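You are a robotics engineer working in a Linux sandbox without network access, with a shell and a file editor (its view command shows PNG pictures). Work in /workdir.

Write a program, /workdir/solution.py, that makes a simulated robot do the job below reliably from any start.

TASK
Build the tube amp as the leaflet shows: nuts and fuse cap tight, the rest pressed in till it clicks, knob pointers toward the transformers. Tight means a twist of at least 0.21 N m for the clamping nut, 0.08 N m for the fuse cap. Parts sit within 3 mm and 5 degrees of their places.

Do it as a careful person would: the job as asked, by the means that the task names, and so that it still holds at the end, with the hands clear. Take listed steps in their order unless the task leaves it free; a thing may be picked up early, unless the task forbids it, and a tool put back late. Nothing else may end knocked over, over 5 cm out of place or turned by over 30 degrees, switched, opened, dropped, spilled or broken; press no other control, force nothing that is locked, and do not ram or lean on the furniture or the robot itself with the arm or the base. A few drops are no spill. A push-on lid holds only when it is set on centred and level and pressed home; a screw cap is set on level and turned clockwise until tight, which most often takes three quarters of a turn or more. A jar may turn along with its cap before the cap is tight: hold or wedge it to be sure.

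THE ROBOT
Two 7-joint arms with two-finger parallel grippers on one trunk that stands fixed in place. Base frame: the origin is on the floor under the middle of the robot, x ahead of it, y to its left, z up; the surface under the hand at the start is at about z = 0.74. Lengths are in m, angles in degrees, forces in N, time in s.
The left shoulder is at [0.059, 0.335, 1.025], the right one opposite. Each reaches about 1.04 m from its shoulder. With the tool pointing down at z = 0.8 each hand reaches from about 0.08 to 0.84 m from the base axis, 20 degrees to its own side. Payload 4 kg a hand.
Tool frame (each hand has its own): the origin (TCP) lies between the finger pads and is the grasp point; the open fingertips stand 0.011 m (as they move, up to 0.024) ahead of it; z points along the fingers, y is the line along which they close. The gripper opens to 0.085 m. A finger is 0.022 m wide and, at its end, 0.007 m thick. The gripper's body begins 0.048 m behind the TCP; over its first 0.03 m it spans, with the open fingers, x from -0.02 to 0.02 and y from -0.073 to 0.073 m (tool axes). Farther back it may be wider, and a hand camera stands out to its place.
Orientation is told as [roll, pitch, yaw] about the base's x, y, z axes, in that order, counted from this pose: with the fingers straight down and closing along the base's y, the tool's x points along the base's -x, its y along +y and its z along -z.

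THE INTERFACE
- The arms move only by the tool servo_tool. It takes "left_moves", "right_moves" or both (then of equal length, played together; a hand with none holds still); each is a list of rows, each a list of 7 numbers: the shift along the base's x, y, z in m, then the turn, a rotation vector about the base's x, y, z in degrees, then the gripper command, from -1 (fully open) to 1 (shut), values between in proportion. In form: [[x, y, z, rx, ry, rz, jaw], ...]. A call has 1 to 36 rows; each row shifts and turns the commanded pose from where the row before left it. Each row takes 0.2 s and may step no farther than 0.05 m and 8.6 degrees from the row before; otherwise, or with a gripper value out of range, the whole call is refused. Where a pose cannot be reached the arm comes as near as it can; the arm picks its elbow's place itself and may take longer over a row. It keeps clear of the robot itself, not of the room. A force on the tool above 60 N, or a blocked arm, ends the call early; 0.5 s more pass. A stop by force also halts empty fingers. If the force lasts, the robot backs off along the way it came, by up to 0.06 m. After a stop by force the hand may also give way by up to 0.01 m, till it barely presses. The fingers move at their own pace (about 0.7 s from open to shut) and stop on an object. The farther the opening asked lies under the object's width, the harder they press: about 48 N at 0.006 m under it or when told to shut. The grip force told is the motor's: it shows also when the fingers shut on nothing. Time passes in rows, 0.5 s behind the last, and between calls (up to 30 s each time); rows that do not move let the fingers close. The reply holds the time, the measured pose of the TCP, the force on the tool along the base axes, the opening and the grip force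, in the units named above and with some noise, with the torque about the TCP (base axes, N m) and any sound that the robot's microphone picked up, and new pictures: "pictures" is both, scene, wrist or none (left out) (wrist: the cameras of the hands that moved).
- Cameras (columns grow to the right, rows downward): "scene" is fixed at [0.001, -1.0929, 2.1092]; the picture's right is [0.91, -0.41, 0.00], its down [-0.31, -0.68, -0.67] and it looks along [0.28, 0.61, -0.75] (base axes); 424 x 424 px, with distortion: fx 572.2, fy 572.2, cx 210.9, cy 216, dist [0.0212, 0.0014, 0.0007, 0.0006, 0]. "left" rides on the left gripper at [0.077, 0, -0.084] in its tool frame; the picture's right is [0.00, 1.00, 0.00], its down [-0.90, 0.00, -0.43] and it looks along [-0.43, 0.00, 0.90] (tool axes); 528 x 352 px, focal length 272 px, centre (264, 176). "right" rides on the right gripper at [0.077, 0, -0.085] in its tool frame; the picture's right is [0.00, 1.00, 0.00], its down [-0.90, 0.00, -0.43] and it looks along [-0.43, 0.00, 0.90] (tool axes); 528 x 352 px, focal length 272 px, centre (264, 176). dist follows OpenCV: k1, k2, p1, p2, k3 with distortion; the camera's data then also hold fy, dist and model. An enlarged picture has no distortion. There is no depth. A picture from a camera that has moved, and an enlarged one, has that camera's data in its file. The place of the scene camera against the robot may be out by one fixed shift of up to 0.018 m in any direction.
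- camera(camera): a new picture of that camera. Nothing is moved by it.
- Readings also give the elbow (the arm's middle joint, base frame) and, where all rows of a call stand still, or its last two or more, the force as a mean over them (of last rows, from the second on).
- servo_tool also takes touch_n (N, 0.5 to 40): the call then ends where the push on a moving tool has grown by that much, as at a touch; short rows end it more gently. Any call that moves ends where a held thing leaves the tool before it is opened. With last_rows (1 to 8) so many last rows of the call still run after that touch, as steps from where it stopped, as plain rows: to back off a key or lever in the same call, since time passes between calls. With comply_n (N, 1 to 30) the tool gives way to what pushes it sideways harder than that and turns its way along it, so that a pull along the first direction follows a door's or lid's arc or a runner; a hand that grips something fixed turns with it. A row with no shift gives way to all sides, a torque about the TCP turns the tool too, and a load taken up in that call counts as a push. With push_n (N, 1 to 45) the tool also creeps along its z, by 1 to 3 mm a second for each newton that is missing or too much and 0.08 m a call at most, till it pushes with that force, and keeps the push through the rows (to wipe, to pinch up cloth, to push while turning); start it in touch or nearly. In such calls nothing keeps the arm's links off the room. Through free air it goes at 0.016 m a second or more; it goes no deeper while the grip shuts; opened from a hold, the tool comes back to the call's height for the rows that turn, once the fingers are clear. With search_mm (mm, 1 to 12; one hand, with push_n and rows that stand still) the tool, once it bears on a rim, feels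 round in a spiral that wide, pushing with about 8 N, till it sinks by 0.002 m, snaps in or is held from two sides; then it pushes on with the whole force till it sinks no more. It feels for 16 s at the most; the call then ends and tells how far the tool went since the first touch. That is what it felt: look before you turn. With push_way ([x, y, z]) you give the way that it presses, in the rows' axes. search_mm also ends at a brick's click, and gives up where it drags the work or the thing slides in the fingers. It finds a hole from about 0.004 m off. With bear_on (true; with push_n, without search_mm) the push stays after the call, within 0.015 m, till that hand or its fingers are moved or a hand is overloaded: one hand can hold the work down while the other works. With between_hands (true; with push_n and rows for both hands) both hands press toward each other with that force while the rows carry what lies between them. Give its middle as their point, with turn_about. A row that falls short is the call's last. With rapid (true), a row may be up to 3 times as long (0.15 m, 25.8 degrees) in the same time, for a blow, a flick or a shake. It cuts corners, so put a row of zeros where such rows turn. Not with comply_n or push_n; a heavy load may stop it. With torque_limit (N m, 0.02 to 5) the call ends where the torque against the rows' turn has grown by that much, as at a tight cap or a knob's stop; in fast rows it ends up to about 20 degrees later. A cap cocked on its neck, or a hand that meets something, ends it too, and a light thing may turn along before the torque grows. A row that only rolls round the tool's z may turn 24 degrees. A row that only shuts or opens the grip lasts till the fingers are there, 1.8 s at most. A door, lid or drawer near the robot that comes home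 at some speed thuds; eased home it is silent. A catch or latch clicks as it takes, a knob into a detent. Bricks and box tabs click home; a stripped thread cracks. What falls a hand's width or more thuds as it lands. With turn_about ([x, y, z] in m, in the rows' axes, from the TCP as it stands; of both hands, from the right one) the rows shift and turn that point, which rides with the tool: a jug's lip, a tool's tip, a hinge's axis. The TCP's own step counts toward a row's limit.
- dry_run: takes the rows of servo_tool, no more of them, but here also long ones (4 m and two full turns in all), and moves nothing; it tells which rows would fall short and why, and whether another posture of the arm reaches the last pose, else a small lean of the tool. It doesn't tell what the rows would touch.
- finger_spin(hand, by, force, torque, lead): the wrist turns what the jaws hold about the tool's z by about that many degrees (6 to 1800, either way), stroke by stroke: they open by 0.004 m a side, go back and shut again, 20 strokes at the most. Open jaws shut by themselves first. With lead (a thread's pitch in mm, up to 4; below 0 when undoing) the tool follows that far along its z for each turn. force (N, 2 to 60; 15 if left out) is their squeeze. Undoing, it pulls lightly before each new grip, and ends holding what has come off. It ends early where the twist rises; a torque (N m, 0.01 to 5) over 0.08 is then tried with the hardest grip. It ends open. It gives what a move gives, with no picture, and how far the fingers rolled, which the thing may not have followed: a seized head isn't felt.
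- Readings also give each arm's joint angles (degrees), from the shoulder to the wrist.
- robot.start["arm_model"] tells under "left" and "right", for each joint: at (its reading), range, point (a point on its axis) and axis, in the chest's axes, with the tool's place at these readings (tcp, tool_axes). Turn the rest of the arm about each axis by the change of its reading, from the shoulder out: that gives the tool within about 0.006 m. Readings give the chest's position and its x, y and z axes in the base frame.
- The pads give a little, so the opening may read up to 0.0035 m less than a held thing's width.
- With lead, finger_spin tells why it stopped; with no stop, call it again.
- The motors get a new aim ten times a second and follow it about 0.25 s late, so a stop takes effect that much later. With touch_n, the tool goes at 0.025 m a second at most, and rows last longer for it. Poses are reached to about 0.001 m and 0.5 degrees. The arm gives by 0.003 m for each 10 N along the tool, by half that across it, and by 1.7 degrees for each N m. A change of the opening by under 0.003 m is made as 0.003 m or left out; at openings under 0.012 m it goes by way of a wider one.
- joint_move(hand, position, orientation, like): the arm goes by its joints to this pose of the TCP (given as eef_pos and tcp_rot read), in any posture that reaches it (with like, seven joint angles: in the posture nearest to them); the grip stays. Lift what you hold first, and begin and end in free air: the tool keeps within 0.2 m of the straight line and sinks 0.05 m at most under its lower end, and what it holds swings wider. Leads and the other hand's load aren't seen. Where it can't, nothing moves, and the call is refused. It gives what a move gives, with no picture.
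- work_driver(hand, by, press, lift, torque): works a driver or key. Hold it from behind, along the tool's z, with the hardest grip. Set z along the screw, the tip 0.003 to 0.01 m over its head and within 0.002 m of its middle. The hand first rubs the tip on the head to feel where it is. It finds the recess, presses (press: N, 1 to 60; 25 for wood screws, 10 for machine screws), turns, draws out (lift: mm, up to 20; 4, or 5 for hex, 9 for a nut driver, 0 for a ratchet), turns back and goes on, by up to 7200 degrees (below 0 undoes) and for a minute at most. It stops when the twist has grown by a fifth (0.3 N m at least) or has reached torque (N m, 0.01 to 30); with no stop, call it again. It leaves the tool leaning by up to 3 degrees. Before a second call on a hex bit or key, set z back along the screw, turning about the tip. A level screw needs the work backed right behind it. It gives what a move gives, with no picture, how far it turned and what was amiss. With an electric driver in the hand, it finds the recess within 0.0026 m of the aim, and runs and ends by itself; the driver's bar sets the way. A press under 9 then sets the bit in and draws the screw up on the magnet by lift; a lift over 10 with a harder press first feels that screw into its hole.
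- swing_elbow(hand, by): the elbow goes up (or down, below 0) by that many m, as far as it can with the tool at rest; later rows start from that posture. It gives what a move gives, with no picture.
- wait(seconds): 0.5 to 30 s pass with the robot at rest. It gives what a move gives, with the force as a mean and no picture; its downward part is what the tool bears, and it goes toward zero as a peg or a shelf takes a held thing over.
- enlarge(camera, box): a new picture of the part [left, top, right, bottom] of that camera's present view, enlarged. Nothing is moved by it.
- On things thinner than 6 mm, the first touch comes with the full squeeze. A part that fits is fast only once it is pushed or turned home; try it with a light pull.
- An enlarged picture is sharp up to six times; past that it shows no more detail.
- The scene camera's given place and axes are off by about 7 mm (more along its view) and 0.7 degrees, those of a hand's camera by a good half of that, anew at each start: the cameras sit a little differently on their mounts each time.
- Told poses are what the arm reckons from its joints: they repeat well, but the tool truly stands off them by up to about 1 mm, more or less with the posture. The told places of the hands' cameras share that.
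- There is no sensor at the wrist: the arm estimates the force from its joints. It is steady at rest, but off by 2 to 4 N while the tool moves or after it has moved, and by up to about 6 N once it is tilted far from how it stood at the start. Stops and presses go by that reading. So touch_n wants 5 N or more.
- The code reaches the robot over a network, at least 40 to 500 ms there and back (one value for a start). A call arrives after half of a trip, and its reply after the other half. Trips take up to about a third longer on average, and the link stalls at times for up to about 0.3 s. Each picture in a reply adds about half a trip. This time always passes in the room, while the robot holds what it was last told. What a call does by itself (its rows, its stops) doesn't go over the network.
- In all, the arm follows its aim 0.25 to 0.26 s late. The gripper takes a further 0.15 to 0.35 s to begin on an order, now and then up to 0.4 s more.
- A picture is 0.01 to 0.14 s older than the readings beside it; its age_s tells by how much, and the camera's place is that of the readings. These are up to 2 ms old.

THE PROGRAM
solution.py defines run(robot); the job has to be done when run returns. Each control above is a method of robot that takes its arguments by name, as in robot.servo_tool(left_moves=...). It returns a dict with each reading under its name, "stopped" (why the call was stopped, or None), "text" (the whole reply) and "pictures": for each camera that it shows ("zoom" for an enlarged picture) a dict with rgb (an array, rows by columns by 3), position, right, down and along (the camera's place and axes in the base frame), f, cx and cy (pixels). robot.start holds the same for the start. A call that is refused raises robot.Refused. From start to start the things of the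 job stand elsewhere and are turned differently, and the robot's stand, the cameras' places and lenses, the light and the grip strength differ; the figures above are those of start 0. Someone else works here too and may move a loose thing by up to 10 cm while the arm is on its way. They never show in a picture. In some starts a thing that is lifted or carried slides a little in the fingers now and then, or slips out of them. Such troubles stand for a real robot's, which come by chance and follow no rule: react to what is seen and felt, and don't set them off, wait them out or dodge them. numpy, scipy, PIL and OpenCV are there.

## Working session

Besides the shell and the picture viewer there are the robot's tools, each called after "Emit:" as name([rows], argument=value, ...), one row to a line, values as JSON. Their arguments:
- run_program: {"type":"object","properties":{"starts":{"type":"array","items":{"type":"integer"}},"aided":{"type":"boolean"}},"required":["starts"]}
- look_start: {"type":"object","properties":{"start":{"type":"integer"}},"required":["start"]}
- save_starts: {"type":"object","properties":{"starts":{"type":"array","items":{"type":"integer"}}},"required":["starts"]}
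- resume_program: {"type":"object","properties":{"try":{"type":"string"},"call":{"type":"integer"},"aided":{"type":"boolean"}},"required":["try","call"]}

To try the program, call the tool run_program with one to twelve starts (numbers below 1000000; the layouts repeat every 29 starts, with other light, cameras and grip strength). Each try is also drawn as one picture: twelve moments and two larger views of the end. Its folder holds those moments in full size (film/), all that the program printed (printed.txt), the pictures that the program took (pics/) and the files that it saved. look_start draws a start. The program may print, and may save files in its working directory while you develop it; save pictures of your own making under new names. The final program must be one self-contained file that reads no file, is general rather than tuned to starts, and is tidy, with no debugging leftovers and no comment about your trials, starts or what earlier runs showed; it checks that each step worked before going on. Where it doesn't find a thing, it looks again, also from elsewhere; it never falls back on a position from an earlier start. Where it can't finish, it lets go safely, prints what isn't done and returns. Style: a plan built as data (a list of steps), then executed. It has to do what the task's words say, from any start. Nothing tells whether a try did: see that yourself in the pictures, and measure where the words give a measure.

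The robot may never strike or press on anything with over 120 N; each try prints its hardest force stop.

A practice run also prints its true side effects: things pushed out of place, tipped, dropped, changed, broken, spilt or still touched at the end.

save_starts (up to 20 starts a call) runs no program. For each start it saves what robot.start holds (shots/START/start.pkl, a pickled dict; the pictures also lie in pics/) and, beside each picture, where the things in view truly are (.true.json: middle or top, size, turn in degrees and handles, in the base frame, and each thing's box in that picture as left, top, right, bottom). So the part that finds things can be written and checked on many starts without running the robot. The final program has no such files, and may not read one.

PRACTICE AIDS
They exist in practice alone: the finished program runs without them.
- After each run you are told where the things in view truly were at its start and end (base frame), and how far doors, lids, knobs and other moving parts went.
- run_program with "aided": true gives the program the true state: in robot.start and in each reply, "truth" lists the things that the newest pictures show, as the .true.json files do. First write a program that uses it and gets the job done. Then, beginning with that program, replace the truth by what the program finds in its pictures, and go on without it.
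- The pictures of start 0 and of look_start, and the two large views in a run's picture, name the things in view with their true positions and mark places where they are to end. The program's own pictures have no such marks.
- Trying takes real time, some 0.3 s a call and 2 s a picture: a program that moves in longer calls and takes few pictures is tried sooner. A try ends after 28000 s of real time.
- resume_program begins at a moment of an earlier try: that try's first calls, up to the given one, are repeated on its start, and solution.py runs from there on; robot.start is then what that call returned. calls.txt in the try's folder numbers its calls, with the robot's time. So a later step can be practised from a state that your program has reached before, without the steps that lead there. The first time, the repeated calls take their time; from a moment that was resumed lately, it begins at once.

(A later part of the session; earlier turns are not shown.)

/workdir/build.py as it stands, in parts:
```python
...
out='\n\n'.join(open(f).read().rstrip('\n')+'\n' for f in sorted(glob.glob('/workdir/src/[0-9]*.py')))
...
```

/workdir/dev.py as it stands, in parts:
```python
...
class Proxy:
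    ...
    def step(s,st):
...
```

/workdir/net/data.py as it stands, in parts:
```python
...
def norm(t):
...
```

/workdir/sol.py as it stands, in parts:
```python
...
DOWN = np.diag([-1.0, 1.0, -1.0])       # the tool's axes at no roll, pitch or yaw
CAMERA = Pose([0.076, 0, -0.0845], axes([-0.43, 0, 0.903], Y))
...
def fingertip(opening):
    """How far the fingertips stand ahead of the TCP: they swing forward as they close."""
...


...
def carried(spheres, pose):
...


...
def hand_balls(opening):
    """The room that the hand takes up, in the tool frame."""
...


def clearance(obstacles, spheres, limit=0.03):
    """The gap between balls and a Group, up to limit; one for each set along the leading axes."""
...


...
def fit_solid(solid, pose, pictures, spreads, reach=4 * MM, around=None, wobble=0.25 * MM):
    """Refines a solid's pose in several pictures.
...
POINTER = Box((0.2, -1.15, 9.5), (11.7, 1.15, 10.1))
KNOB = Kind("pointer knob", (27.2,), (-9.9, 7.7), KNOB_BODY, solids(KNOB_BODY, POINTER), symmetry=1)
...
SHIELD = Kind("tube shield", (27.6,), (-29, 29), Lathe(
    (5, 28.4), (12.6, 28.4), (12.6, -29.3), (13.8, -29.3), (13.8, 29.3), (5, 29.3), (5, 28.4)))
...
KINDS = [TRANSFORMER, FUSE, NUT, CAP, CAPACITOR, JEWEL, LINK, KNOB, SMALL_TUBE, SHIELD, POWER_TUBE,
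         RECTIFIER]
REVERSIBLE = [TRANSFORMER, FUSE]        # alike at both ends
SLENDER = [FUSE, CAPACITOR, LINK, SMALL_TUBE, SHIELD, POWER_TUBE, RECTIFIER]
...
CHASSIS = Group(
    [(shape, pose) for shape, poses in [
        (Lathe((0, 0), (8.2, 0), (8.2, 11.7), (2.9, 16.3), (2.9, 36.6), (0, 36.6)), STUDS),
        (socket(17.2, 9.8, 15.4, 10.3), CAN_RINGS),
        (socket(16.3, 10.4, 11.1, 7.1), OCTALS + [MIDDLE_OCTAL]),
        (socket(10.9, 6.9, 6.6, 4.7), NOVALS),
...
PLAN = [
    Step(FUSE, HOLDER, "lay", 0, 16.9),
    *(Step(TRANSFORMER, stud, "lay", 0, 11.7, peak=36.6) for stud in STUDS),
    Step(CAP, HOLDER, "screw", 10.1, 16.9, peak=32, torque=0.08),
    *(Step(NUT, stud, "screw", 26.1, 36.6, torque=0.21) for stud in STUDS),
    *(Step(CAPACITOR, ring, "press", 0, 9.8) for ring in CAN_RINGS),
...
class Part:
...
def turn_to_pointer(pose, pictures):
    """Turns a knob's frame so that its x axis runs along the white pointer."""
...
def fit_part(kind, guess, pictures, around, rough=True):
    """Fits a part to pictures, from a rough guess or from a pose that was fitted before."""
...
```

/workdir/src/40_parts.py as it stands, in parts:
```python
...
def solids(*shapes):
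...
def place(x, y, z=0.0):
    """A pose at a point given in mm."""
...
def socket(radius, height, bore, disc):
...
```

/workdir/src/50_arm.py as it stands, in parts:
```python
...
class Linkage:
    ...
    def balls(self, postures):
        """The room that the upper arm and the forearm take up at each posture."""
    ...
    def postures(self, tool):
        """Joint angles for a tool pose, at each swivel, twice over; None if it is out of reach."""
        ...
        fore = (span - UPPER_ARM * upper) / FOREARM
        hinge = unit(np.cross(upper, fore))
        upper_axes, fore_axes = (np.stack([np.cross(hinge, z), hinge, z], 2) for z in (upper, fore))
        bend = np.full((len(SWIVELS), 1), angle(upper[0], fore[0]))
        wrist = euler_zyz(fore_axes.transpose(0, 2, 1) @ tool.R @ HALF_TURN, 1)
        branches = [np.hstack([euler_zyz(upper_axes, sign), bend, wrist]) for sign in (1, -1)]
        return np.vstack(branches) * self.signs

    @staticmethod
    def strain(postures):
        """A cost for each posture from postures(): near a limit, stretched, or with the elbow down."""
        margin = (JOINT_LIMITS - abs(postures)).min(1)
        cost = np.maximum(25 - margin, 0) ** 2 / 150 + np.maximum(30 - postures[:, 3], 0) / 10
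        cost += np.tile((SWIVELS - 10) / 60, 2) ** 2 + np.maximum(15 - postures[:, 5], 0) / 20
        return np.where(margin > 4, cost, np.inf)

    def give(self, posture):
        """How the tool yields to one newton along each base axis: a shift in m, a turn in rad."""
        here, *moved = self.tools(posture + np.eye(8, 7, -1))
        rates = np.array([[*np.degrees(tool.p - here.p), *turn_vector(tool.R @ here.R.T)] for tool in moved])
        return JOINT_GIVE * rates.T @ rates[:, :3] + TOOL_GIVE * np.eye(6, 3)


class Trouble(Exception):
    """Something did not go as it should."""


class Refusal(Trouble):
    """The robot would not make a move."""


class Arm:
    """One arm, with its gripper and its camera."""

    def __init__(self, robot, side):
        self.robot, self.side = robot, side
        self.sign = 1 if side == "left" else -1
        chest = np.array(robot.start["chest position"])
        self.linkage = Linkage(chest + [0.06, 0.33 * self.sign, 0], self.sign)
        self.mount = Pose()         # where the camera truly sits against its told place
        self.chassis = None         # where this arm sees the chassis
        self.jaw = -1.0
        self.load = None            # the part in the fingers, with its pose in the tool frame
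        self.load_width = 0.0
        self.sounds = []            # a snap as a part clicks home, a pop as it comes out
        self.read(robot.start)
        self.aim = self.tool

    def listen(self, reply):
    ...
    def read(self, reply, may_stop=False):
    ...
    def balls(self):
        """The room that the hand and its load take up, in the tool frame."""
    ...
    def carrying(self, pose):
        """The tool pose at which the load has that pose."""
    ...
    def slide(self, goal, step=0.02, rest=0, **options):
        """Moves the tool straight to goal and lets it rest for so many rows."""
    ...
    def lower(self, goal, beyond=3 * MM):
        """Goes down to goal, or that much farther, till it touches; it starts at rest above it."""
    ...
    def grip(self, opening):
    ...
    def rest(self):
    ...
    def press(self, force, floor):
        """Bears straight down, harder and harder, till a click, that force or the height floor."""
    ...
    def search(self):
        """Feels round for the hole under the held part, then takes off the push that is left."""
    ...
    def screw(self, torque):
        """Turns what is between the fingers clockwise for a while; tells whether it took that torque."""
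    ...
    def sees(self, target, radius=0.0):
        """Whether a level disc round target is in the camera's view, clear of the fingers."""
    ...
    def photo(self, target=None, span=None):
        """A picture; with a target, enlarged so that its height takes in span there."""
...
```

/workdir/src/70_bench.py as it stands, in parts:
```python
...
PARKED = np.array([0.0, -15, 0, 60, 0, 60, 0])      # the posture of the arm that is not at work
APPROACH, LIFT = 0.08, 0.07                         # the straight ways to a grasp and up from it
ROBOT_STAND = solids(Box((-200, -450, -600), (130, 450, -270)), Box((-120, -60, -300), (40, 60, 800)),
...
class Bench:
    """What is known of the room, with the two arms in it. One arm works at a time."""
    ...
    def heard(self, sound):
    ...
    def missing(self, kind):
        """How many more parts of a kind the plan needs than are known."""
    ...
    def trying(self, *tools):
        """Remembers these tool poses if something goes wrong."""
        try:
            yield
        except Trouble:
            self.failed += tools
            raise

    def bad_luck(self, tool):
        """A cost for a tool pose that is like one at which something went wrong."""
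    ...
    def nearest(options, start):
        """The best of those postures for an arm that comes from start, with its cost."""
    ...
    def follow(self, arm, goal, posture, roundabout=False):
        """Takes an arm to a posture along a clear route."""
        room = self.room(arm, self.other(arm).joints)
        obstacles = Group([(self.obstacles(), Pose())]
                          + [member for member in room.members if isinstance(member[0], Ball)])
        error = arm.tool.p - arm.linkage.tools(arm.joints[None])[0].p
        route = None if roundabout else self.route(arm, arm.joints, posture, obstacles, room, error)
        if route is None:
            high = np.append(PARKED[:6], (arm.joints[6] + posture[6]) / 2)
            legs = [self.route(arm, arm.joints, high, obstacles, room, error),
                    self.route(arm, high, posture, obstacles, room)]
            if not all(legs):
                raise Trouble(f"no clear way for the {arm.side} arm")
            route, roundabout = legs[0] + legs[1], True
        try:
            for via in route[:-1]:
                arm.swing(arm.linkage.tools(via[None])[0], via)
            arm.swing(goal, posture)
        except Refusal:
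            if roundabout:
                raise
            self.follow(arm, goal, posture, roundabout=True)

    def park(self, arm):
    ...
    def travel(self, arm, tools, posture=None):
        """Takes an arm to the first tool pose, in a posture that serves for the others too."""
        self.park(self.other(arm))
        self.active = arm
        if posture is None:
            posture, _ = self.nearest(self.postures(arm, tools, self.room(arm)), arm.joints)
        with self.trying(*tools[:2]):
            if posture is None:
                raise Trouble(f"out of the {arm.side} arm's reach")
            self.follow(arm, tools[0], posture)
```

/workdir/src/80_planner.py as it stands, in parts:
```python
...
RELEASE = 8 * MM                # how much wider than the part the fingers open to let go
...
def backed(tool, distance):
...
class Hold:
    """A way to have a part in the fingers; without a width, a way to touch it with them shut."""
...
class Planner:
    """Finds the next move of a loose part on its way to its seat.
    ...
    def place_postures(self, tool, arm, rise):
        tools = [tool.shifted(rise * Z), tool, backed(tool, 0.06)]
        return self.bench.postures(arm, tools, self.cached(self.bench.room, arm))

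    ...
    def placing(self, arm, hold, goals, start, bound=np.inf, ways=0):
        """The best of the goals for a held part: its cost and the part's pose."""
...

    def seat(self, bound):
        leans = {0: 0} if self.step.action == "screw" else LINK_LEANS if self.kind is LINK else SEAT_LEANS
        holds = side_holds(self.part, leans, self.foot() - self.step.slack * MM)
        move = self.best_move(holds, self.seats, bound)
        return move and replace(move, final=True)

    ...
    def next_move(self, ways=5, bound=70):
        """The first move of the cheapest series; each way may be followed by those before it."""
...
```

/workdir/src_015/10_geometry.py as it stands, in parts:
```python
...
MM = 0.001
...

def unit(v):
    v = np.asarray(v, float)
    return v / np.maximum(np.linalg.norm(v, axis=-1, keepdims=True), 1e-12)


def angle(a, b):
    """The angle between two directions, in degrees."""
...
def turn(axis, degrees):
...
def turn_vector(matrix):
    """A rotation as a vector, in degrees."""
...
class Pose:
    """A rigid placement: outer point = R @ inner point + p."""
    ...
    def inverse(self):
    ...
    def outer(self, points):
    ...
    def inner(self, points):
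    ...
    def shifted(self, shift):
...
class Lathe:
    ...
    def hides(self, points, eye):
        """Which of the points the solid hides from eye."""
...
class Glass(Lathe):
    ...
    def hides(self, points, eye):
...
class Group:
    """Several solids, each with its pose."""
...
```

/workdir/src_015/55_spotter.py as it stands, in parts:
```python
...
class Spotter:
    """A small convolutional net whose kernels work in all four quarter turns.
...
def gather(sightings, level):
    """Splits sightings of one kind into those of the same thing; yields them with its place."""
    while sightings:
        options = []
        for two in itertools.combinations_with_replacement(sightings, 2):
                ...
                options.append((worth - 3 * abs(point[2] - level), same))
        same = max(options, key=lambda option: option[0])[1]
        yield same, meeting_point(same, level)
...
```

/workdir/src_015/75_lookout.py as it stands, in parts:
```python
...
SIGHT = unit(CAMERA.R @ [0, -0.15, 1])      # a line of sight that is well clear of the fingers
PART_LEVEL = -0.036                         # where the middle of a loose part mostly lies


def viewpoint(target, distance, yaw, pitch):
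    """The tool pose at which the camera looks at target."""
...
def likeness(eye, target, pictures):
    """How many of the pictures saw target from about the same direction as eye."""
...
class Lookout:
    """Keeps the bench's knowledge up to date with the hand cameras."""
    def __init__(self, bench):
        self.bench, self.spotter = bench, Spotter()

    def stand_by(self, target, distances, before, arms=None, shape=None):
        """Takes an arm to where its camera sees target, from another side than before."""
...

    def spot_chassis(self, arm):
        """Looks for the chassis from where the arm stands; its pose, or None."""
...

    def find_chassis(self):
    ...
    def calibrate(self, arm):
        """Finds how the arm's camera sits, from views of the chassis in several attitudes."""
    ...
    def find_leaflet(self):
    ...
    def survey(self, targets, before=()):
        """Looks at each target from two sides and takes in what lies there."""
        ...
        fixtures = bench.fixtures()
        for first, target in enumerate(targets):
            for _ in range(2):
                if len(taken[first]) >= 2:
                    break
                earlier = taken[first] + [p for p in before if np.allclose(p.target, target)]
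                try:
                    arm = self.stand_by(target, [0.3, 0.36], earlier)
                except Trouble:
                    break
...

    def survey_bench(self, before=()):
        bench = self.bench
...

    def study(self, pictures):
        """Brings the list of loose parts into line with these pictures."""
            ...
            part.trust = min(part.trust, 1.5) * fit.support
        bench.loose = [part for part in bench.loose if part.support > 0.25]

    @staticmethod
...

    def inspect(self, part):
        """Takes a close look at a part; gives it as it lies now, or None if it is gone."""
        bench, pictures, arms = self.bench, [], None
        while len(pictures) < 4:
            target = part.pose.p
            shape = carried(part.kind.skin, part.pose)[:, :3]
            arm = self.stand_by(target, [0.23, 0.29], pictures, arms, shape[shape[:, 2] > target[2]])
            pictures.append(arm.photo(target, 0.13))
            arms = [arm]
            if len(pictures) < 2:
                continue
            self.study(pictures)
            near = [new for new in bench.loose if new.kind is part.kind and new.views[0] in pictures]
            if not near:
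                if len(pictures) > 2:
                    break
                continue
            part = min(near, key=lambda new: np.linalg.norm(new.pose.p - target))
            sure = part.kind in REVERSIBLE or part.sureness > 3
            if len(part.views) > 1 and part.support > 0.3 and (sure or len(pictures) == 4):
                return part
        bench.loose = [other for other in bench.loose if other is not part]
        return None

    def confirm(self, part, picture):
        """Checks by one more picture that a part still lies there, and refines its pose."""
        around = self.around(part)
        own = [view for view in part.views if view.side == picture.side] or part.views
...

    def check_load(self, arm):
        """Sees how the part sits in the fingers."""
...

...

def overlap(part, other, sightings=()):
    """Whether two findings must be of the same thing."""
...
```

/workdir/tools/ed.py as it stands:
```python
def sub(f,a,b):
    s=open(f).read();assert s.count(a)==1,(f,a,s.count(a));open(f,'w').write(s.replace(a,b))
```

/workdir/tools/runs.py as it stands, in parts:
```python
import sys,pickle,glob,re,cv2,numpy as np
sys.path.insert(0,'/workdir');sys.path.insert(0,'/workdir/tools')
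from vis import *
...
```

```bash
cd /workdir && python3 - <<'E'
import sys;sys.path.insert(0,'tools')
from ed import sub
f='src/75_lookout.py'
sub(f,'''        self.bench, self.spotter = bench, Spotter()
''','''        self.bench, self.spotter = bench, Spotter()
        self.surveyed = []
''')
s=open(f).read()
a=s.index('    def stand_by(');b=s.index('    def spot_chassis')
s=s[:a]+'''    def stand_by(self, target, distances, before, arms=None, part=None, end_on=False):
        """Takes an arm to where its camera sees target, or the part there, from a new side."""
        bench, options = self.bench, []
        obstacles, fixtures = bench.obstacles(), bench.fixtures()
        marks = part.pose.outer(part.kind.skin[:, :3]) if part else target[None] + 0.005 * Z
        marks = marks[marks[:, 2] > target[2]]
        for arm in arms or bench.arms:
            room = bench.room(arm)
            across = max(0, (bench.frame.p[1] - target[1]) * arm.sign - 0.03)
            start = arm.joints if arm is bench.active else PARKED
            for distance, yaw, pitch in itertools.product(distances, range(0, 360, 30), (0, -18, 25)):
                tool = viewpoint(target, distance, yaw, pitch)
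                eye = tool.outer(CAMERA.p)
                cost = 4 * likeness(eye, target, before) + 6 * fixtures.hides(marks, eye).mean()
                cost += 15 * (distance - distances[0]) + 15 * across + (arm is not bench.active)
                if end_on:
                    cost += 8 * max(0, 0.5 - abs(unit(eye - target) @ part.pose.z))
                options.append((cost + bench.bad_luck(tool), arm, tool, room, start))
        ranked = []
        for cost, arm, tool, room, start in sorted(options, key=first):
            if len(ranked) > 3 and cost > min(map(first, ranked)):
                break
            if clearance(obstacles, carried(arm.balls(), tool)) > 0.02:
                posture, effort = bench.nearest(bench.postures(arm, [tool], room), start)
                if posture is not None:
                    ranked.append((cost + effort, arm, tool, posture))
        for _, arm, tool, posture in sorted(ranked, key=first)[:3]:
            with contextlib.suppress(Refusal):
                bench.travel(arm, [tool], posture)
                arm.rest()
                return arm
        raise Refusal("there is no place to look from")

'''+s[b:]
a=s.index('    def survey_bench(');b=s.index('    def study(')
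s=s[:a]+'''    def survey_bench(self):
        """Looks all round the chassis; from the second time on, from other sides, and on top of it too."""
        bench = self.bench
        spots = [(x, y * bench.active.sign, PART_LEVEL if abs(x) > 0.1 or abs(y) > 0.2 else 0.02)
                 for k, y in enumerate((0.42, 0.28, 0.14, 0, -0.14, -0.28, -0.42))
                 for x in (-0.17, -0.05, 0.07, 0.18)[::(-1) ** k]]
        spots = [spot for spot in spots if spot[2] < 0 or self.surveyed]
        self.surveyed = self.survey(list(bench.frame.outer(spots)), self.surveyed)

    def seek(self, kind, place=None):
        """If a part of this kind is missing, looks for it: round a place first, then everywhere."""
        bench = self.bench
        if place is not None and bench.missing(kind) > 0:
            middle = np.append(place[:2], bench.frame.p[2] + PART_LEVEL / 2)
            self.survey([middle + 0.09 * way for way in (X, Y, -X, -Y)])
        if bench.missing(kind) > 0:
            self.survey_bench()

'''+s[b:]
a=s.index('    def inspect(');b=s.index('    def confirm(')
s=s[:a]+'''    def inspect(self, part):
        """Takes a close look at a part; gives it as it lies now, or None if it is gone."""
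        bench, kind, pictures, arms = self.bench, part.kind, [], None
        while len(pictures) < 4:
            target, end_on = part.pose.p, kind is SHIELD or len(pictures) > 1
            arms = [self.stand_by(target, CLOSE_UP, pictures, arms, part, end_on)]
            pictures.append(arms[0].photo(target, 0.13))
            if len(pictures) < 2:
                continue
            self.study(pictures)
            near = [new for new in bench.loose if new.kind is kind and new.views[0] in pictures]
            if near:
                part = min(near, key=lambda new: np.linalg.norm(new.pose.p - target))
                sure = kind in REVERSIBLE or part.sureness > (5 if kind is SHIELD else 3)
                if len(part.views) > 1 and part.support > 0.3 and (sure or len(pictures) == 4):
                    return part
            elif len(pictures) > 2:
                break
        bench.loose = [other for other in bench.loose if other is not part]
        fit = fit_part(kind, part.pose, pictures, self.around(part))
        part = Part(kind, fit.pose, fit.support, fit.support, views=pictures)
        if fit.support < 0.36 or any(overlap(part, other) for other in bench.loose):
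            return None
        bench.loose.append(part)
        return part

'''+s[b:]
a=s.index('    def check_load(');b=s.index('def overlap(')
s=s[:a]+'''    @staticmethod
    def check_load(arm):
        """Sees how the part sits in the fingers; tells whether that could be made out."""
        load = arm.load
        middle = arm.tool @ Pose(load.pose.p)
        pictures = [arm.photo(middle.p, 2 * load.kind.body.reach + 0.03)]
        solid = Group([(load.kind.look, Pose(R=load.pose.R))])
        best = fit_solid(solid, middle, pictures, [0.3, 0.2, 0.3, 0.2, 0.5, 0.2], 1.2 * MM)
        best, worth = replace(best, pose=middle), best.support + 0.08
        for slip in sorted(itertools.product(range(-12, 13, 6), [0], range(-12, 13, 6)), key=np.linalg.norm):
            fit = fit_solid(solid, middle @ place(*slip), pictures, [2, 0.3, 2, 0.3, 4, 0.3], 4 * MM)
            if fit.support - 0.006 * np.linalg.norm(slip) > max(worth, 0.27):
                best, worth = fit, fit.support - 0.006 * np.linalg.norm(slip)
            if best.support > 0.45:
                break
        pose = best.pose @ Pose(R=load.pose.R)
        if load.kind is KNOB:
            fits = [fit_solid(solids(POINTER), guess, pictures, [0.3, 0.3, 0.3, 0.1, 0.1, 4], 1.5 * MM,
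                              Group([(KNOB.body, pose.shifted(-0.5 * MM * pose.z))]))
                    for guess in (pose, turn_to_pointer(pose, pictures))]
            pose = next((Pose(pose.p, fit.pose.R) for fit in fits if fit.support > 0.6), pose)
        load.pose = arm.tool.inverse() @ pose
        return best.support > 0.22

    def check_chassis(self, arm, step):
        """The chassis as this arm sees it near a socket, in its present posture."""
        picture = arm.photo(arm.chassis.outer(step.socket.p), 0.11)
        around = Group([(part.kind.body, part.pose) for part in self.bench.mounted]
                       + [(arm.load.kind.body, arm.tool @ arm.load.pose)])
        fit = fit_solid(CHASSIS, arm.chassis, [picture], [1, 1, 0.1, 0.01, 0.01, 0.02], 2 * MM,
                        around, wobble=0.01 * MM)
        return fit.pose if fit.support > 0.25 else arm.chassis

    def check_seat(self, arm, part, proud):
        """Makes sure that a part stands in its socket, rightly turned, and no higher than by proud."""
        seat, pictures = part.pose, []
        while len(pictures) < 4:
            if pictures or not arm.sees(seat.p, 0.01):
                self.stand_by(seat.p, CLOSE_UP, pictures, [arm], part)
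            else:
                arm.rest()
            pictures.append(arm.photo(seat.p, 0.13))
            if len(pictures) > 1:
                fit = fit_part(part.kind, seat.shifted(proud / 3 * Z), pictures, self.around(part))
                off = seat.inverse() @ fit.pose
                placed = np.linalg.norm(off.p[:2]) < 3 * MM and off.p[2] < proud and angle(off.z, Z) < 6
                if fit.support > 0.27 and placed and (part.kind is not KNOB or angle(off.R[:, 0], X) < 4.5):
                    return
        raise Trouble("it does not stand in its place")


'''+s[b:]
open(f,'w').write(s)
sub(f,'''PART_LEVEL = -0.036                         # where the middle of a loose part mostly lies
''','''PART_LEVEL = -0.036                         # where the middle of a loose part mostly lies
CLOSE_UP = [0.23, 0.29]                     # distances for a close look, the better one first
''')
sub(f,'for first, target in enumerate(targets):','for target, own in zip(targets, taken):')
sub(f,'if len(taken[first]) >= 2','if len(own) >= 2')
sub(f,'earlier = taken[first] +','earlier = own +')
sub(f,'''                    arm = self.stand_by(target, [0.3, 0.36], earlier)
                except Trouble:''','''                    arm = self.stand_by(target, [0.3, 0.36], earlier)
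                except Refusal:''')
sub(f,'''            except Trouble:
                continue
            arm.rest()''','''            except Refusal:
                continue
            arm.rest()''')
sub(f,'''        bench.loose = [part for part in bench.loose if part.support > 0.25]
''','''        for part in sorted(bench.loose, key=lambda part: part.trust):
            surplus = part.trust < 0.45 and bench.missing(part.kind) < 0
            if surplus or part.support < 0.25 or fixtures.distance(part.pose.p) < -3.5 * MM:
                bench.loose.remove(part)
''')
sub('src/10_geometry.py','''def unit(v):''','''def first(items):
    return items[0]


def unit(v):''')
sub('src/55_spotter.py','key=lambda option: option[0]','key=first')
f='src/70_bench.py'
sub(f,'raise Trouble(f"no clear way','raise Refusal(f"there is no clear way')
sub(f,'''raise Trouble(f"out of the {arm''','''raise Refusal(f"that is out of the {arm''')
sub('src/50_arm.py','"""The robot would not make a move."""','"""A move cannot be made."""')
E
cat > src/90_job.py <<'E'
# ---------------------------------------------------------------- handling the parts

ATTEMPTS = 10                               # handlings for one step, detours included
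LIGHT_PUSH, GRIP_PUSH = 11, 35              # in N, with the part in the fingers
TOP_PUSHES = [48, 53, 53]                   # in N, with the fingertips on its top


class Builder:
    """Carries out the steps of the plan."""

    def __init__(self, robot):
        self.bench = Bench(robot)
        self.lookout = Lookout(self.bench)
        self.held = None        # the kind of part that ought to be in the fingers
        self.focus = None       # where the part for the present step was last

    def prepare(self):
        self.lookout.find_chassis()
        for arm in self.bench.arms:
            self.lookout.calibrate(arm)
        self.lookout.find_leaflet()
        for _ in range(2):
            if max(map(self.bench.missing, KINDS)) > 0:
                self.lookout.survey_bench()

    def choose(self, step):
        """The next move for a step, planned on a close look at a part for it."""
        bench, stuck = self.bench, []
        for _ in range(4):
            parts = [part for part in bench.loose
                     if part.kind is step.kind and not any(overlap(part, other) for other in stuck)]
            if not parts:
                self.lookout.seek(step.kind)
                break
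            if self.focus is None:
                self.focus = max(parts, key=lambda part: part.trust).pose.p
            known = min(parts, key=lambda part: np.linalg.norm(part.pose.p - self.focus))
            part = self.lookout.inspect(known)
            if part is None:
                self.lookout.seek(step.kind, known.pose.p)
            elif move := Planner(bench, part, step).next_move():
                return move
            else:
                stuck.append(part)
        raise Trouble("there is no way to take it" if stuck else "it is not to be seen")

    def approach(self, move):
        """Brings the hand before a part and looks once more; gives the tool pose at the part."""
        arm, part = move.arm, move.part
        self.bench.travel(arm, [backed(part.pose @ move.hold.tool, APPROACH)], move.posture)
        arm.grip(move.opening)
        self.lookout.confirm(part, arm.photo(part.pose.p, 0.11))
        return part.pose @ move.hold.tool

    def roll(self, move):
        arm, shift = move.arm, move.goal.p - move.part.pose.p
        touch = self.approach(move)
        with self.bench.trying(touch):
            arm.slide(touch.shifted(8 * MM * Z), 0.01, rest=3)
            arm.lower(touch)
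            arm.slide(Pose(arm.tool.p - 3 * MM * Z, touch.R), rest=2)
            arm.slide(arm.aim.shifted(2 * shift), 2 * MM, rest=5)
            move.part.pose = move.goal
            arm.slide(arm.aim.shifted(0.012 * Z), 1.5 * MM)

    def pick(self, move):
        arm, part, hold = move.arm, move.part, move.hold
        grasp = self.approach(move)
        with self.bench.trying(grasp):
            arm.slide(backed(grasp, 0.04), rest=2)
            if not arm.slide(grasp, rest=3, touch_n=10):
                raise Trouble("the fingers met something on their way")
            missed = grasp.inner(arm.tool.p) * [1, 0, 1]
            arm.grip(0)
            arm.rest()
            if not -4.5 * MM < arm.opening - hold.width < 2.5 * MM:
                arm.grip(max(move.opening, arm.opening + 6 * MM))
                raise Trouble("the fingers did not close on it")
            self.bench.loose.remove(part)
            arm.load, arm.load_width = Part(part.kind, hold.tool.inverse().shifted(-missed)), arm.opening
            self.held = part.kind
            arm.slide(grasp.shifted(0.02 * Z), 0.007)
            arm.slide(grasp.shifted(LIFT * Z))

    def bring(self, arm, goal):
        tool, rise = arm.carrying(goal), self.bench.rise(arm.load.kind, goal)
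        self.bench.travel(arm, [tool.shifted(rise * Z), tool, backed(tool, RETREAT)])

    def let_go(self, arm, pose):
        """Leaves the held part at that pose."""
        part = Part(self.held, pose, trust=1, support=0.5)
        self.bench.loose.append(part)
        self.held = arm.load = None
        arm.grip(arm.load_width + RELEASE + 0.5 * MM)
        arm.rest()
        arm.slide(backed(arm.aim, RETREAT), 0.01)
        return part

    def put_down(self, arm, goal):
        self.bring(arm, goal)
        arm.rest()
        if self.lookout.check_load(arm):
            arm.slide(arm.carrying(goal).shifted(0.012 * Z), rest=3)
        arm.lower(arm.carrying(goal), 1 * MM)
        self.let_go(arm, arm.tool @ arm.load.pose)

    def line_up(self, arm, step, spin):
        """Holds the part just over its socket; gives its seat as this arm sees it."""
        clear = (max(step.rim, step.peak) - step.height) * MM * Z
        planned = arm.carrying(self.bench.frame @ step.seat @ spin)
        arm.slide(planned.shifted(clear + 0.015 * Z), 0.012, rest=4)
        if not self.lookout.check_load(arm):
            raise Trouble("it cannot be made out in the fingers")
        seat = self.lookout.check_chassis(arm, step) @ step.seat @ spin
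        tool = arm.carrying(seat)
        hand = carried(hand_balls(round(arm.opening + RELEASE, 3)), tool.shifted(step.slack * MM * Z))
        swung = np.linalg.norm(turn_vector(tool.R @ planned.R.T))
        if swung > 20 or clearance(self.bench.fixtures(), hand) < -1.5 * MM:
            raise Trouble("it has shifted too far in the fingers")
        arm.slide(tool.shifted(clear + 3 * MM * Z), 0.005, rest=4)
        return seat

    def insert(self, arm, step, goal):
        """Lowers the held part into its socket, as far as the fingers can push it; gives the seat."""
        self.bring(arm, goal)
        for _ in range(2):
            seat = self.line_up(arm, step, Pose(R=self.bench.frame.R.T @ goal.R))
            home = arm.carrying(seat).p[2]
            caught = home + (step.rim - step.height - 2) * MM
            arm.lower(arm.carrying(seat))
            if arm.tool.p[2] > caught:
                arm.press(LIGHT_PUSH, caught - 2 * MM)
            if arm.tool.p[2] > caught + (1 * MM if step.action == "screw" else 0):
                arm.search()
            if arm.tool.p[2] < caught + 1 * MM:
                break
        else:
            raise Trouble("it does not go into its place")
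        if step.action == "press" and not step.slack and not self.all_clicked(1):
            arm.press(GRIP_PUSH, home - 2 * MM)
        elif step.action == "lay" and arm.tool.p[2] > home + 1.5 * MM:
            arm.press(LIGHT_PUSH, home)
        return seat

    @staticmethod
    def tighten(arm, step, seat):
        """Screws the held part down, with some torque to spare; tells whether it got tight."""
        home, arm.load = arm.carrying(seat), None
        for spare in [1.5] * 5 + [1.2] * 2:
            if arm.screw(step.torque * spare):
                return True
            arm.slide(home.shifted(max(arm.tool.p[2] - home.p[2], 0) * Z), rest=2)
        return False

    def all_clicked(self, more):
        """Whether the mounted parts, and so many more, were heard to click home and not to pop out."""
        mounted = sum(part.kind in PRESSED for part in self.bench.mounted)
        return self.bench.heard("snap") - self.bench.heard("pop") >= mounted + more

    def press_top(self, part, pushes):
        """Presses on a part's top with the shut fingertips, till all parts have clicked."""
        bench, options = self.bench, []
        top, obstacles = part.pose.outer((part.kind.top + fingertip(0)) * Z), bench.obstacles()
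        for arm, yaw in itertools.product(bench.arms, range(0, 360, 30)):
            tool = Pose(top, turn(Z, yaw) @ DOWN)
            tools = [tool.shifted(0.03 * Z), tool]
            start = arm.joints if arm is bench.active else PARKED
            posture, cost = bench.nearest(bench.postures(arm, tools, bench.room(arm)), start)
            gap = min(clearance(obstacles, carried(arm.balls(), tools[0])),
                      clearance(obstacles, carried(hand_balls(0), tool.shifted(5 * MM * Z))))
            if posture is not None and gap > 4 * MM:
                options.append((cost + 2 * (arm is not bench.active), arm, tools, posture))
        if not options:
            return
        _, arm, (above, tool), posture = min(options, key=first)
        bench.travel(arm, [above, tool], posture)
        arm.grip(0)
        for force in pushes:
            arm.slide(tool.shifted(0.012 * Z), rest=3)
            arm.lower(tool)
            with contextlib.suppress(Trouble):
                arm.press(force, tool.p[2] - 5 * MM)
            if self.all_clicked(1):
                break
        arm.slide(above)

    def click_home(self, part):
        """Presses a part home, and any others again if one was heard to pop out."""
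        bench = self.bench
        self.press_top(part, TOP_PUSHES)
        for other in sorted(bench.mounted, key=lambda other: np.linalg.norm(other.pose.p - part.pose.p)):
            if other.kind in PRESSED and bench.heard("pop") and not self.all_clicked(1):
                self.press_top(other, TOP_PUSHES[:1])
        if not self.all_clicked(1):
            raise Trouble("it does not click")

    def mount(self, arm, step, goal):
        bench = self.bench
        with bench.trying(arm.carrying(goal)):
            seat = self.insert(arm, step, goal)
            tight = step.action == "screw" and self.tighten(arm, step, seat)
            part = self.let_go(arm, seat)
            if step.action == "screw" and not tight:
                raise Trouble("it does not get tight")
            if step.action != "press":
                self.lookout.check_seat(arm, part, 2.5 * MM)
            elif step.kind is KNOB or not self.all_clicked(1):
                self.lookout.check_seat(arm, part, (step.rim - step.height + 1) * MM)
        if step.action == "press" and not self.all_clicked(1):
            self.click_home(part)
        bench.loose.remove(part)
        bench.mounted.append(part)

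    def clear_hand(self, step):
        """Gets the working hand out into the open, and empty."""
        bench, arm = self.bench, self.bench.active
        if self.held and not arm.load:
            below = Pose(np.append(arm.tool.p[:2], bench.frame.p[2] + PART_LEVEL))
            seat = bench.frame @ step.seat
            fallen = seat if np.linalg.norm((seat.p - below.p)[:2]) < 0.03 else below
            bench.loose.append(Part(self.held, fallen, support=0.5))
            self.held, self.focus = None, fallen.p
        if clearance(bench.obstacles(), carried(arm.balls(), arm.tool)) < 0.015:
            arm.rest()
            arm.slide(arm.tool.shifted(LIFT * Z) if arm.load else backed(arm.tool, RETREAT), 0.01)
        if arm.load:
            planner = Planner(bench, Part(self.held, arm.tool @ arm.load.pose), step)
            goal = planner.resting_place(arm)
            self.focus = goal.p
            self.put_down(arm, goal)

    def do(self, step):
        """Mounts one part, by as many handlings as that takes."""
        self.bench.failed, self.focus = [], None
        for _ in range(ATTEMPTS):
            try:
                self.clear_hand(step)
                move = self.choose(step)
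                if not move.hold.width:
                    self.roll(move)
                    continue
                self.pick(move)
                if move.part.kind is step.kind:
                    self.focus = move.goal.p
                if move.final:
                    return self.mount(move.arm, step, move.goal)
                self.put_down(move.arm, move.goal)
            except Trouble as trouble:
                print(f"The {step.kind.name}: {trouble}.")
        raise Trouble(f"the {step.kind.name} could not be mounted")

    def leave(self, step):
        """Sets down whatever is still held, and takes both hands away."""
        bench = self.bench
        with contextlib.suppress(Trouble):
            if bench.active:
                self.clear_hand(step)
        for arm in bench.arms:
            with contextlib.suppress(Trouble):
                if arm.load:
                    arm.lower(arm.tool, 0.25)
                    self.let_go(arm, arm.tool @ arm.load.pose)
                bench.park(arm)


def run(robot):
    builder, steps = Builder(robot), list(PLAN)
    try:
        builder.prepare()
        while steps:
            builder.do(steps[0])
            steps.pop(0)
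    except Trouble as trouble:
        print(f"Stopped, as {trouble}. Not mounted: {', '.join(step.kind.name for step in steps)}.")
    else:
        print("The amp is built.")
    builder.leave(steps[0] if steps else PLAN[-1])
E
python3 - <<'E'
import sys;sys.path.insert(0,'/workdir/tools')
from ed import sub
f='/workdir/src/80_planner.py'
sub(f,'backed(tool, 0.06)','backed(tool, RETREAT)')
sub(f,'''    def seat(self, bound):''','''    def resting_place(self, arm):
        """Where an arm can set down the part as it holds it."""
        hold = Hold(arm.load.pose.inverse(), arm.load_width, 0)
        ways = [self.lying, self.standing] if self.kind in SLENDER else [self.standing, self.lying]
        for way in ways:
            if goal := self.placing(arm, hold, way(hold), arm.joints)[1]:
                return goal
        raise Trouble("there is no place to set it down")

    def seat(self, bound):''')
sub('/workdir/src/70_bench.py','APPROACH, LIFT = 0.08, 0.07                         # the straight ways to a grasp and up from it','APPROACH, LIFT, RETREAT = 0.08, 0.07, 0.06          # the straight ways to a part, up with it and back')
E
python3 build.py; python3 -V; tail -n +10 /tmp/pa.txt; tail -n 2 /tmp/pb.txt
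```

```text
Python 3.13.15
9 12s link:r90L27 l60F19 small:l90L18 r45F9 shiel:r60F16 recti:l60F18 
10 51s nut:r60S16 r0F2 link:r75L36 l60F18 knob:r90L21 l45F11 small:l75L21 l45F7 power:lRL25 r90L18 l30F8 [35s] 
11 27s nut:r45S12 r0F2 capac:r75L27 r45F7 [10s] link:r90L23 l45F14 small:l90L18 r45F9 recti:l90L14 l45F7 
26 25s nut:l30S14 l0F2 nut:l60S18 l0F3 link:r90L22 r45F14 power:l90L17 r45F8 [12s] 
27 10s link:l60F18 small:l90L18 l45F7 
```

```bash
cd /workdir; awk '/=== step 1 /,/=== step 2/' runs/015_start5/log.txt | sed "s/'stops so far[^']*'//" | cut -c1-230 | sed -n '9,36p'
```

```text
#203 t335 servo l n1 [0. 0. 0.] j-0.54  -> [495.6 334.4 854.7] w66.0 F [-1. -1.  3.]  
#205 t337 servo l n5 [  0.1  -0.  -54.8] j-0.54  -> [495.4 334.1 798.8] w66.0 F [-0. -1.  2.]  
#206 t339 servo l n5 [ -0.  -0. -25.] j-0.54 {'touch_n': 10} -> [496.2 334.3 774.6] w66.0 F [-2. -1. -1.]  
#207 t342 servo l n1 [0. 0. 0.] j1.00  -> [495.5 334.2 774.1] w52.4 F [ 0. -1. -0.]  
#208 t343 wait l  {'seconds': 0.5} -> [495.6 334.4 774.4] w52.4 F [ 0. -1.  0.]  
#209 t346 servo l n3 [ 0.  0. 20.] j1.00  -> [498.2 333.9 801.4] w29.9 F [ 1. -1. -0.]  ['stopped in row 3 (left hand): the held thing left the tool; the commanded pose is now the measured one']
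#210 t348 servo l n3 [-2.4  0.6 43. ] j1.00  -> [495.2 334.6 842.3] w0.0 F [-1. -0.  0.]  
#211 t351 joint l   -> [589.5 151.5 954.1] w0.0 F [-1. -1.  1.] q [ 11  39 -14  69  10  73 -79]  
#212 t352 joint l   -> [593.3 118.3 879.8] w0.0 F [-0.  1.  0.] q [ 15  45 -13  72  10  64 -83]  
#213 t354 servo l n5 [ 0.   0.  -5.4] j1.00  -> [593.4 118.3 875. ] w0.0 F [0. 1. 1.]  
  load 0.15 0.16 [ 0.8  0.1 -0.5] [-0.   1.6  0. ] [0.4  0.89] 1.02
  chassis 0.63 [-0.22  0.52  0.01]
#216 t357 servo l n7 [ -0.4   0.6 -12. ] j1.00  -> [592.7 118.6 863. ] w0.0 F [-2. -0.  0.]  
#217 t358 servo l n18 [  0.2   0.5 -42.6] j1.00 {'touch_n': 8} -> [592.5 118.6 861.6] w0.0 F [-2. -0.  1.]  ['stopped in row 4 (left hand): the force on the tool changed by as much as was asked']
  touch [-0.4 -0.5 38.5] [0.6 0.4 0.4] False
#218 t376 servo l n5 [0. 0. 0.] j1.00 {'push_n': 10, 'search_mm': 4, 'push_way': [0, 0, -1]} -> [590.7 118.3 861.6] w0.0 F [ 3. -0.  8.]  ['the left tool went since the first touch: [-0.002, -0.0001, 0.0]']
  search [-2.2 -0.8 38.5] [4.8 0.1 7.5] False
#219 t377 servo l n5 [1.2 0.  4.2] j1.00  -> [589.6 119.3 861.7] w0.0 F [-2. -1.  3.]  
#220 t379 servo l n3 [0. 0. 0.] j1.00  -> [589.6 119.3 861.7] w0.0 F [-2. -1.  3.]  
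  press [0. 0. 0.] 42.6 [0. 0. 0.] [-0.1 -0.   0.2] False
#221 t381 servo l n6 [ 0.  0. -6.] j1.00  -> [589.6 119.3 861.7] w0.0 F [-5.  0. 12.]  
  press [-3.1  1.1  9.2] 42.6 [ 0.  0. -6.] [-0.2 -0.2  0.2] False
#222 t383 servo l n6 [-0.6  0.2 -6. ] j1.00  -> [589.5 119.4 861.7] w0.0 F [-6.  1. 21.]  
  press [-3.9  2.  17.7] 42.6 [ -0.5   0.1 -12. ] [-0.4 -0.6 -0.2] False
#223 t384 servo l n5 [-0.8  0.4 -4.1] j1.00  -> [589.4 119.4 861.7] w0.0 F [-7.  2. 26.]  
  press [-5.   2.5 23.4] 42.6 [ -1.2   0.5 -16.1] [-0.5 -0.9 -0.2] False
#224 t386 servo l n6 [ 1.2 -0.5 16.1] j1.00  -> [589.2 119.8 861.7] w0.0 F [ 0. -2.  3.]  
#225 t388 servo l n1 [0. 0. 0.] j-0.45  -> [588.6 120.8 859. ] w61.9 F [ 0. -1.  1.]  
```

```bash
cd /workdir; grep -n -B3 -A3 "left the tool" runs/015_start*/log.txt | sed "s/'stops so far[^']*'//" | cut -c1-250 | tail -32
```

```text
runs/015_start4/log.txt-1185-#1075 t2198 wait l  {'seconds': 0.5} -> [450.2  76.5 870.9] w46.4 F [ 2.  1. -4.]  []
runs/015_start4/log.txt-1186-#1076 t2200 servo l n6 [ 2.7 51.9 30. ] j-0.09  -> [452.9 128.3 900.5] w46.4 F [ 2.  0. -3.]  []
runs/015_start4/log.txt-1187-#1077 t2201 servo l n1 [0. 0. 0.] j1.00  -> [451.6 126.7 903.2] w0.0 F [-0. -0.  0.]  []
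runs/015_start4/log.txt:1188:#1078 t2202 joint l   -> [447.3 121.7 906.3] w0.0 F [ 1.  1. -3.] q [-18  42 -15 112 -57  60 -32]  [, 'stopped (left hand): the held thing left the tool; the commanded pose is now the measured one']
runs/015_start4/log.txt:1189:rectifier tube: the left arm was stopped: stopped (left hand): the held thing left the tool; the commanded pose is now the measured one
runs/015_start4/log.txt-1190-#1079 t2206 joint l   -> [466.5  83.  981.2] w0.0 F [ 1.  1. -1.] q [  9  29 -17  85 -11  70 -80]  []
runs/015_start4/log.txt-1191-#1080 t2207 wait l  {'seconds': 0.5} -> [466.3  83.2 980.7] w0.0 F [ 1.  1. -2.]  []
runs/015_start4/log.txt-1192-#1082 t2211 joint l   -> [442.   59.1 984.5] w0.0 F [-0.  1. -0.] q [ 22  26 -20  86   9  69 -13]  []
--
runs/015_start5/log.txt-158-#206 t339 servo l n5 [ -0.  -0. -25.] j-0.54 {'touch_n': 10} -> [496.2 334.3 774.6] w66.0 F [-2. -1. -1.]  
runs/015_start5/log.txt-159-#207 t342 servo l n1 [0. 0. 0.] j1.00  -> [495.5 334.2 774.1] w52.4 F [ 0. -1. -0.]  
runs/015_start5/log.txt-160-#208 t343 wait l  {'seconds': 0.5} -> [495.6 334.4 774.4] w52.4 F [ 0. -1.  0.]  
runs/015_start5/log.txt:161:#209 t346 servo l n3 [ 0.  0. 20.] j1.00  -> [498.2 333.9 801.4] w29.9 F [ 1. -1. -0.]  ['stopped in row 3 (left hand): the held thing left the tool; the commanded pose is now the measured one']
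runs/015_start5/log.txt-162-#210 t348 servo l n3 [-2.4  0.6 43. ] j1.00  -> [495.2 334.6 842.3] w0.0 F [-1. -0.  0.]  
runs/015_start5/log.txt-163-#211 t351 joint l   -> [589.5 151.5 954.1] w0.0 F [-1. -1.  1.] q [ 11  39 -14  69  10  73 -79]  
runs/015_start5/log.txt-164-#212 t352 joint l   -> [593.3 118.3 879.8] w0.0 F [-0.  1.  0.] q [ 15  45 -13  72  10  64 -83]  
--
runs/015_start5/log.txt-1247-#1125 t2452 wait l  {'seconds': 0.5} -> [535.7  41.3 870.4] w46.2 F [-1. -1. -1.]  
runs/015_start5/log.txt-1248-#1126 t2454 servo l n6 [ 4.4 51.8 30. ] j-0.09  -> [539.9  93.7 900.3] w46.2 F [ 1. -1.  0.]  
runs/015_start5/log.txt-1249-#1127 t2456 servo l n1 [0. 0. 0.] j1.00  -> [539.3  91.5 903.2] w0.0 F [ 0. -3.  6.]  
runs/015_start5/log.txt:1250:#1128 t2457 joint l   -> [536.3  87.7 902.7] w0.0 F [-1.  0.  0.] q [-16  51 -24  91 -46  60 -50]  ['stopped (left hand): the held thing left the tool; the commanded pose is now the measured one']
runs/015_start5/log.txt:1251:rectifier tube: the left arm was stopped: stopped (left hand): the held thing left the tool; the commanded pose is now the measured one
runs/015_start5/log.txt-1252-#1129 t2460 joint l   -> [550.4  47.7 980.3] w0.0 F [-1. -0. -2.] q [ 14  40 -13  64 -10  78 -82]  
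runs/015_start5/log.txt-1253-#1130 t2461 wait l  {'seconds': 0.5} -> [550.4  47.7 980.3] w0.0 F [-1. -0. -2.]  
runs/015_start5/log.txt-1254-#1132 t2465 joint l   -> [524.5  18.2 984.1] w0.0 F [-2.  1.  0.] q [ 25  38 -17  65  11  78 -41]  
```

```bash
cd /workdir; sed -n '1170,1200p' runs/015_start4/log.txt | sed "s/'stops so far[^']*'//" | cut -c1-150; sed -n '1232,1247p' runs/015_start5/log.txt | cut -c1-150
```

```text
#1064 t2182 joint l   -> [450.4  76.  970.9] w36.8 F [-0.  0. -3.] q [-15  34 -18 112 -62  60 -42]  []
#1065 t2185 servo l n8 [  0.   0. -78.] j1.00  -> [449.7  75.9 893.7] w36.8 F [ 2. -0. -4.]  []
  load 0.36 0.36 [ 0.4 -0.2  0.2] [-0.  -0.4  0.1] [0.27 0.25] 0.38
  chassis 0.57 [ 0.29  0.31 -0.03]
#1068 t2187 servo l n7 [  0.5   0.1 -12.1] j1.00  -> [450.7  76.2 881.2] w36.8 F [ 2.  1. -3.]  []
#1069 t2189 servo l n9 [ -0.1  -0.2 -16. ] j1.00 {'touch_n': 8} -> [450.4  76.6 870.9] w36.8 F [ 1.  1. -3.]  [, 'stopped in row 7 (left hand): the fo
  touch [-0.2  0.6  2.8] [-0.2  0.   0.5] False
#1070 t2190 servo l n3 [0. 0. 0.] j1.00  -> [450.4  76.6 870.9] w36.8 F [ 1.  1. -3.]  []
  press [0. 0. 0.] 6.8 [0. 0. 0.] [-0.  -0.1  0. ] False
#1071 t2192 servo l n6 [ 0.  0. -6.] j1.00  -> [450.3  76.6 870.6] w36.8 F [ 0.  3. 10.]  []
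  press [-1.2  2.1 12.9] 6.5 [ 0.1  0.  -5.7] [-0.3 -0.2 -0. ] False
#1072 t2194 servo l n6 [-0.2  0.4 -6. ] j1.00  -> [450.2  76.6 870.5] w36.8 F [-1.  5. 23.]  []
  press [-2.   3.9 26.2] 6.4 [ -0.    0.4 -11.6] [-0.3 -0.3 -0.1] False
#1073 t2196 servo l n5 [ 0.  -0.4 11.6] j1.00  -> [450.3  76.5 870.9] w36.8 F [ 2.  1. -3.]  []
#1074 t2197 servo l n1 [0. 0. 0.] j-0.09  -> [450.2  76.6 870.8] w46.4 F [ 2.  1. -4.]  []
#1075 t2198 wait l  {'seconds': 0.5} -> [450.2  76.5 870.9] w46.4 F [ 2.  1. -4.]  []
#1076 t2200 servo l n6 [ 2.7 51.9 30. ] j-0.09  -> [452.9 128.3 900.5] w46.4 F [ 2.  0. -3.]  []
#1077 t2201 servo l n1 [0. 0. 0.] j1.00  -> [451.6 126.7 903.2] w0.0 F [-0. -0.  0.]  []
#1078 t2202 joint l   -> [447.3 121.7 906.3] w0.0 F [ 1.  1. -3.] q [-18  42 -15 112 -57  60 -32]  [, 'stopped (left hand): the held thing left the to
rectifier tube: the left arm was stopped: stopped (left hand): the held thing left the tool; the commanded pose is now the measured one
#1079 t2206 joint l   -> [466.5  83.  981.2] w0.0 F [ 1.  1. -1.] q [  9  29 -17  85 -11  70 -80]  []
#1080 t2207 wait l  {'seconds': 0.5} -> [466.3  83.2 980.7] w0.0 F [ 1.  1. -2.]  []
#1082 t2211 joint l   -> [442.   59.1 984.5] w0.0 F [-0.  1. -0.] q [ 22  26 -20  86   9  69 -13]  []
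#1083 t2212 wait l  {'seconds': 0.5} -> [442.1  59.1 984.5] w0.0 F [-1.  1. -1.]  []
  inspect pic210 rectifier tube [-1.2  0.8 49.7] tilt 0 az 175 sup 0.38 sure 5.9 n2
  move left lean 0 cost 1.2 seat open 50 goal [-2.  0. 48.] up 1
#1085 t2222 joint l   -> [450.4  54.6 953. ] w0.0 F [-0.  2. -0.] q [ 22  29 -20  88  11  65 144]  []
#1086 t2223 servo l n1 [0. 0. 0.] j-0.18  -> [450.3  54.6 952.9] w50.4 F [ 0.  2. -0.]  []
#1088 t2225 servo l n5 [  0.   -0.1 -54.9] j-0.18  -> [449.5  55.  897.3] w50.4 F [2. 0. 2.]  []
#1089 t2227 servo l n5 [  0.  -0. -25.] j-0.18 {'touch_n': 10} -> [449.8  55.  873.4] w50.4 F [-1.  0. -0.]  []
#1090 t2229 servo l n1 [0. 0. 0.] j1.00  -> [449.9  54.9 873.5] w37.6 F [-1.  1.  3.]  []
  load 0.37 0.4 [ 0.3 -0.3  0.6] [-0.3  0.2  0.4] [0.28 0.27] 0.41
  chassis 0.68 [1.1  0.88 0.02]
#1117 t2438 servo l n7 [  1.    0.8 -12. ] j1.00  -> [535.4  40.  882.3] w36.4 F [-2. -1. -0.]  
#1118 t2441 servo l n9 [ -0.1   0.3 -16. ] j1.00 {'touch_n': 8} -> [535.2  40.8 871.9] w36.4 F [-1. -1.  0.]  ['stopped in row 7 (left hand): the forc
  touch [-0.1  0.5  2.6] [1.  0.1 0.5] False
#1119 t2442 servo l n3 [0. 0. 0.] j1.00  -> [535.2  40.8 871.9] w36.4 F [-1. -2.  0.]  
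  press [0. 0. 0.] 6.6 [0. 0. 0.] [-0.3 -0.  -0.1] False
#1120 t2444 servo l n6 [ 0.  0. -6.] j1.00  -> [535.4  41.1 871.4] w36.4 F [-2.  0. 10.]  
  press [-0.9  1.9 10.1] 6.1 [-0.2 -0.3 -5.5] [-0.6  0.1 -0.2] False
#1121 t2446 servo l n6 [-0.2  0.4 -6. ] j1.00  -> [535.3  41.5 871.3] w36.4 F [-3.  2. 19.]  
  press [-2.3  3.7 19. ] 6.0 [ -0.3  -0.3 -11.4] [-1.  -0.  -0.4] False
#1122 t2448 servo l n5 [-0.5  0.7 -3.3] j1.00  -> [535.5  41.5 870.3] w36.7 F [-3.  4. 26.]  ['heard: snap']
  press [-2.3  5.1 25.4] 5.0 [ -0.9   0.4 -13.7] [-0.7  0.1  0.5] False
#1123 t2449 servo l n5 [ 0.9 -0.4 13.7] j1.00  -> [535.7  41.4 870.3] w36.7 F [-2. -1. -2.]  
#1124 t2451 servo l n1 [0. 0. 0.] j-0.09  -> [535.8  41.3 870.5] w46.2 F [-1. -1. -1.]  
#1125 t2452 wait l  {'seconds': 0.5} -> [535.7  41.3 870.4] w46.2 F [-1. -1. -1.]  
```

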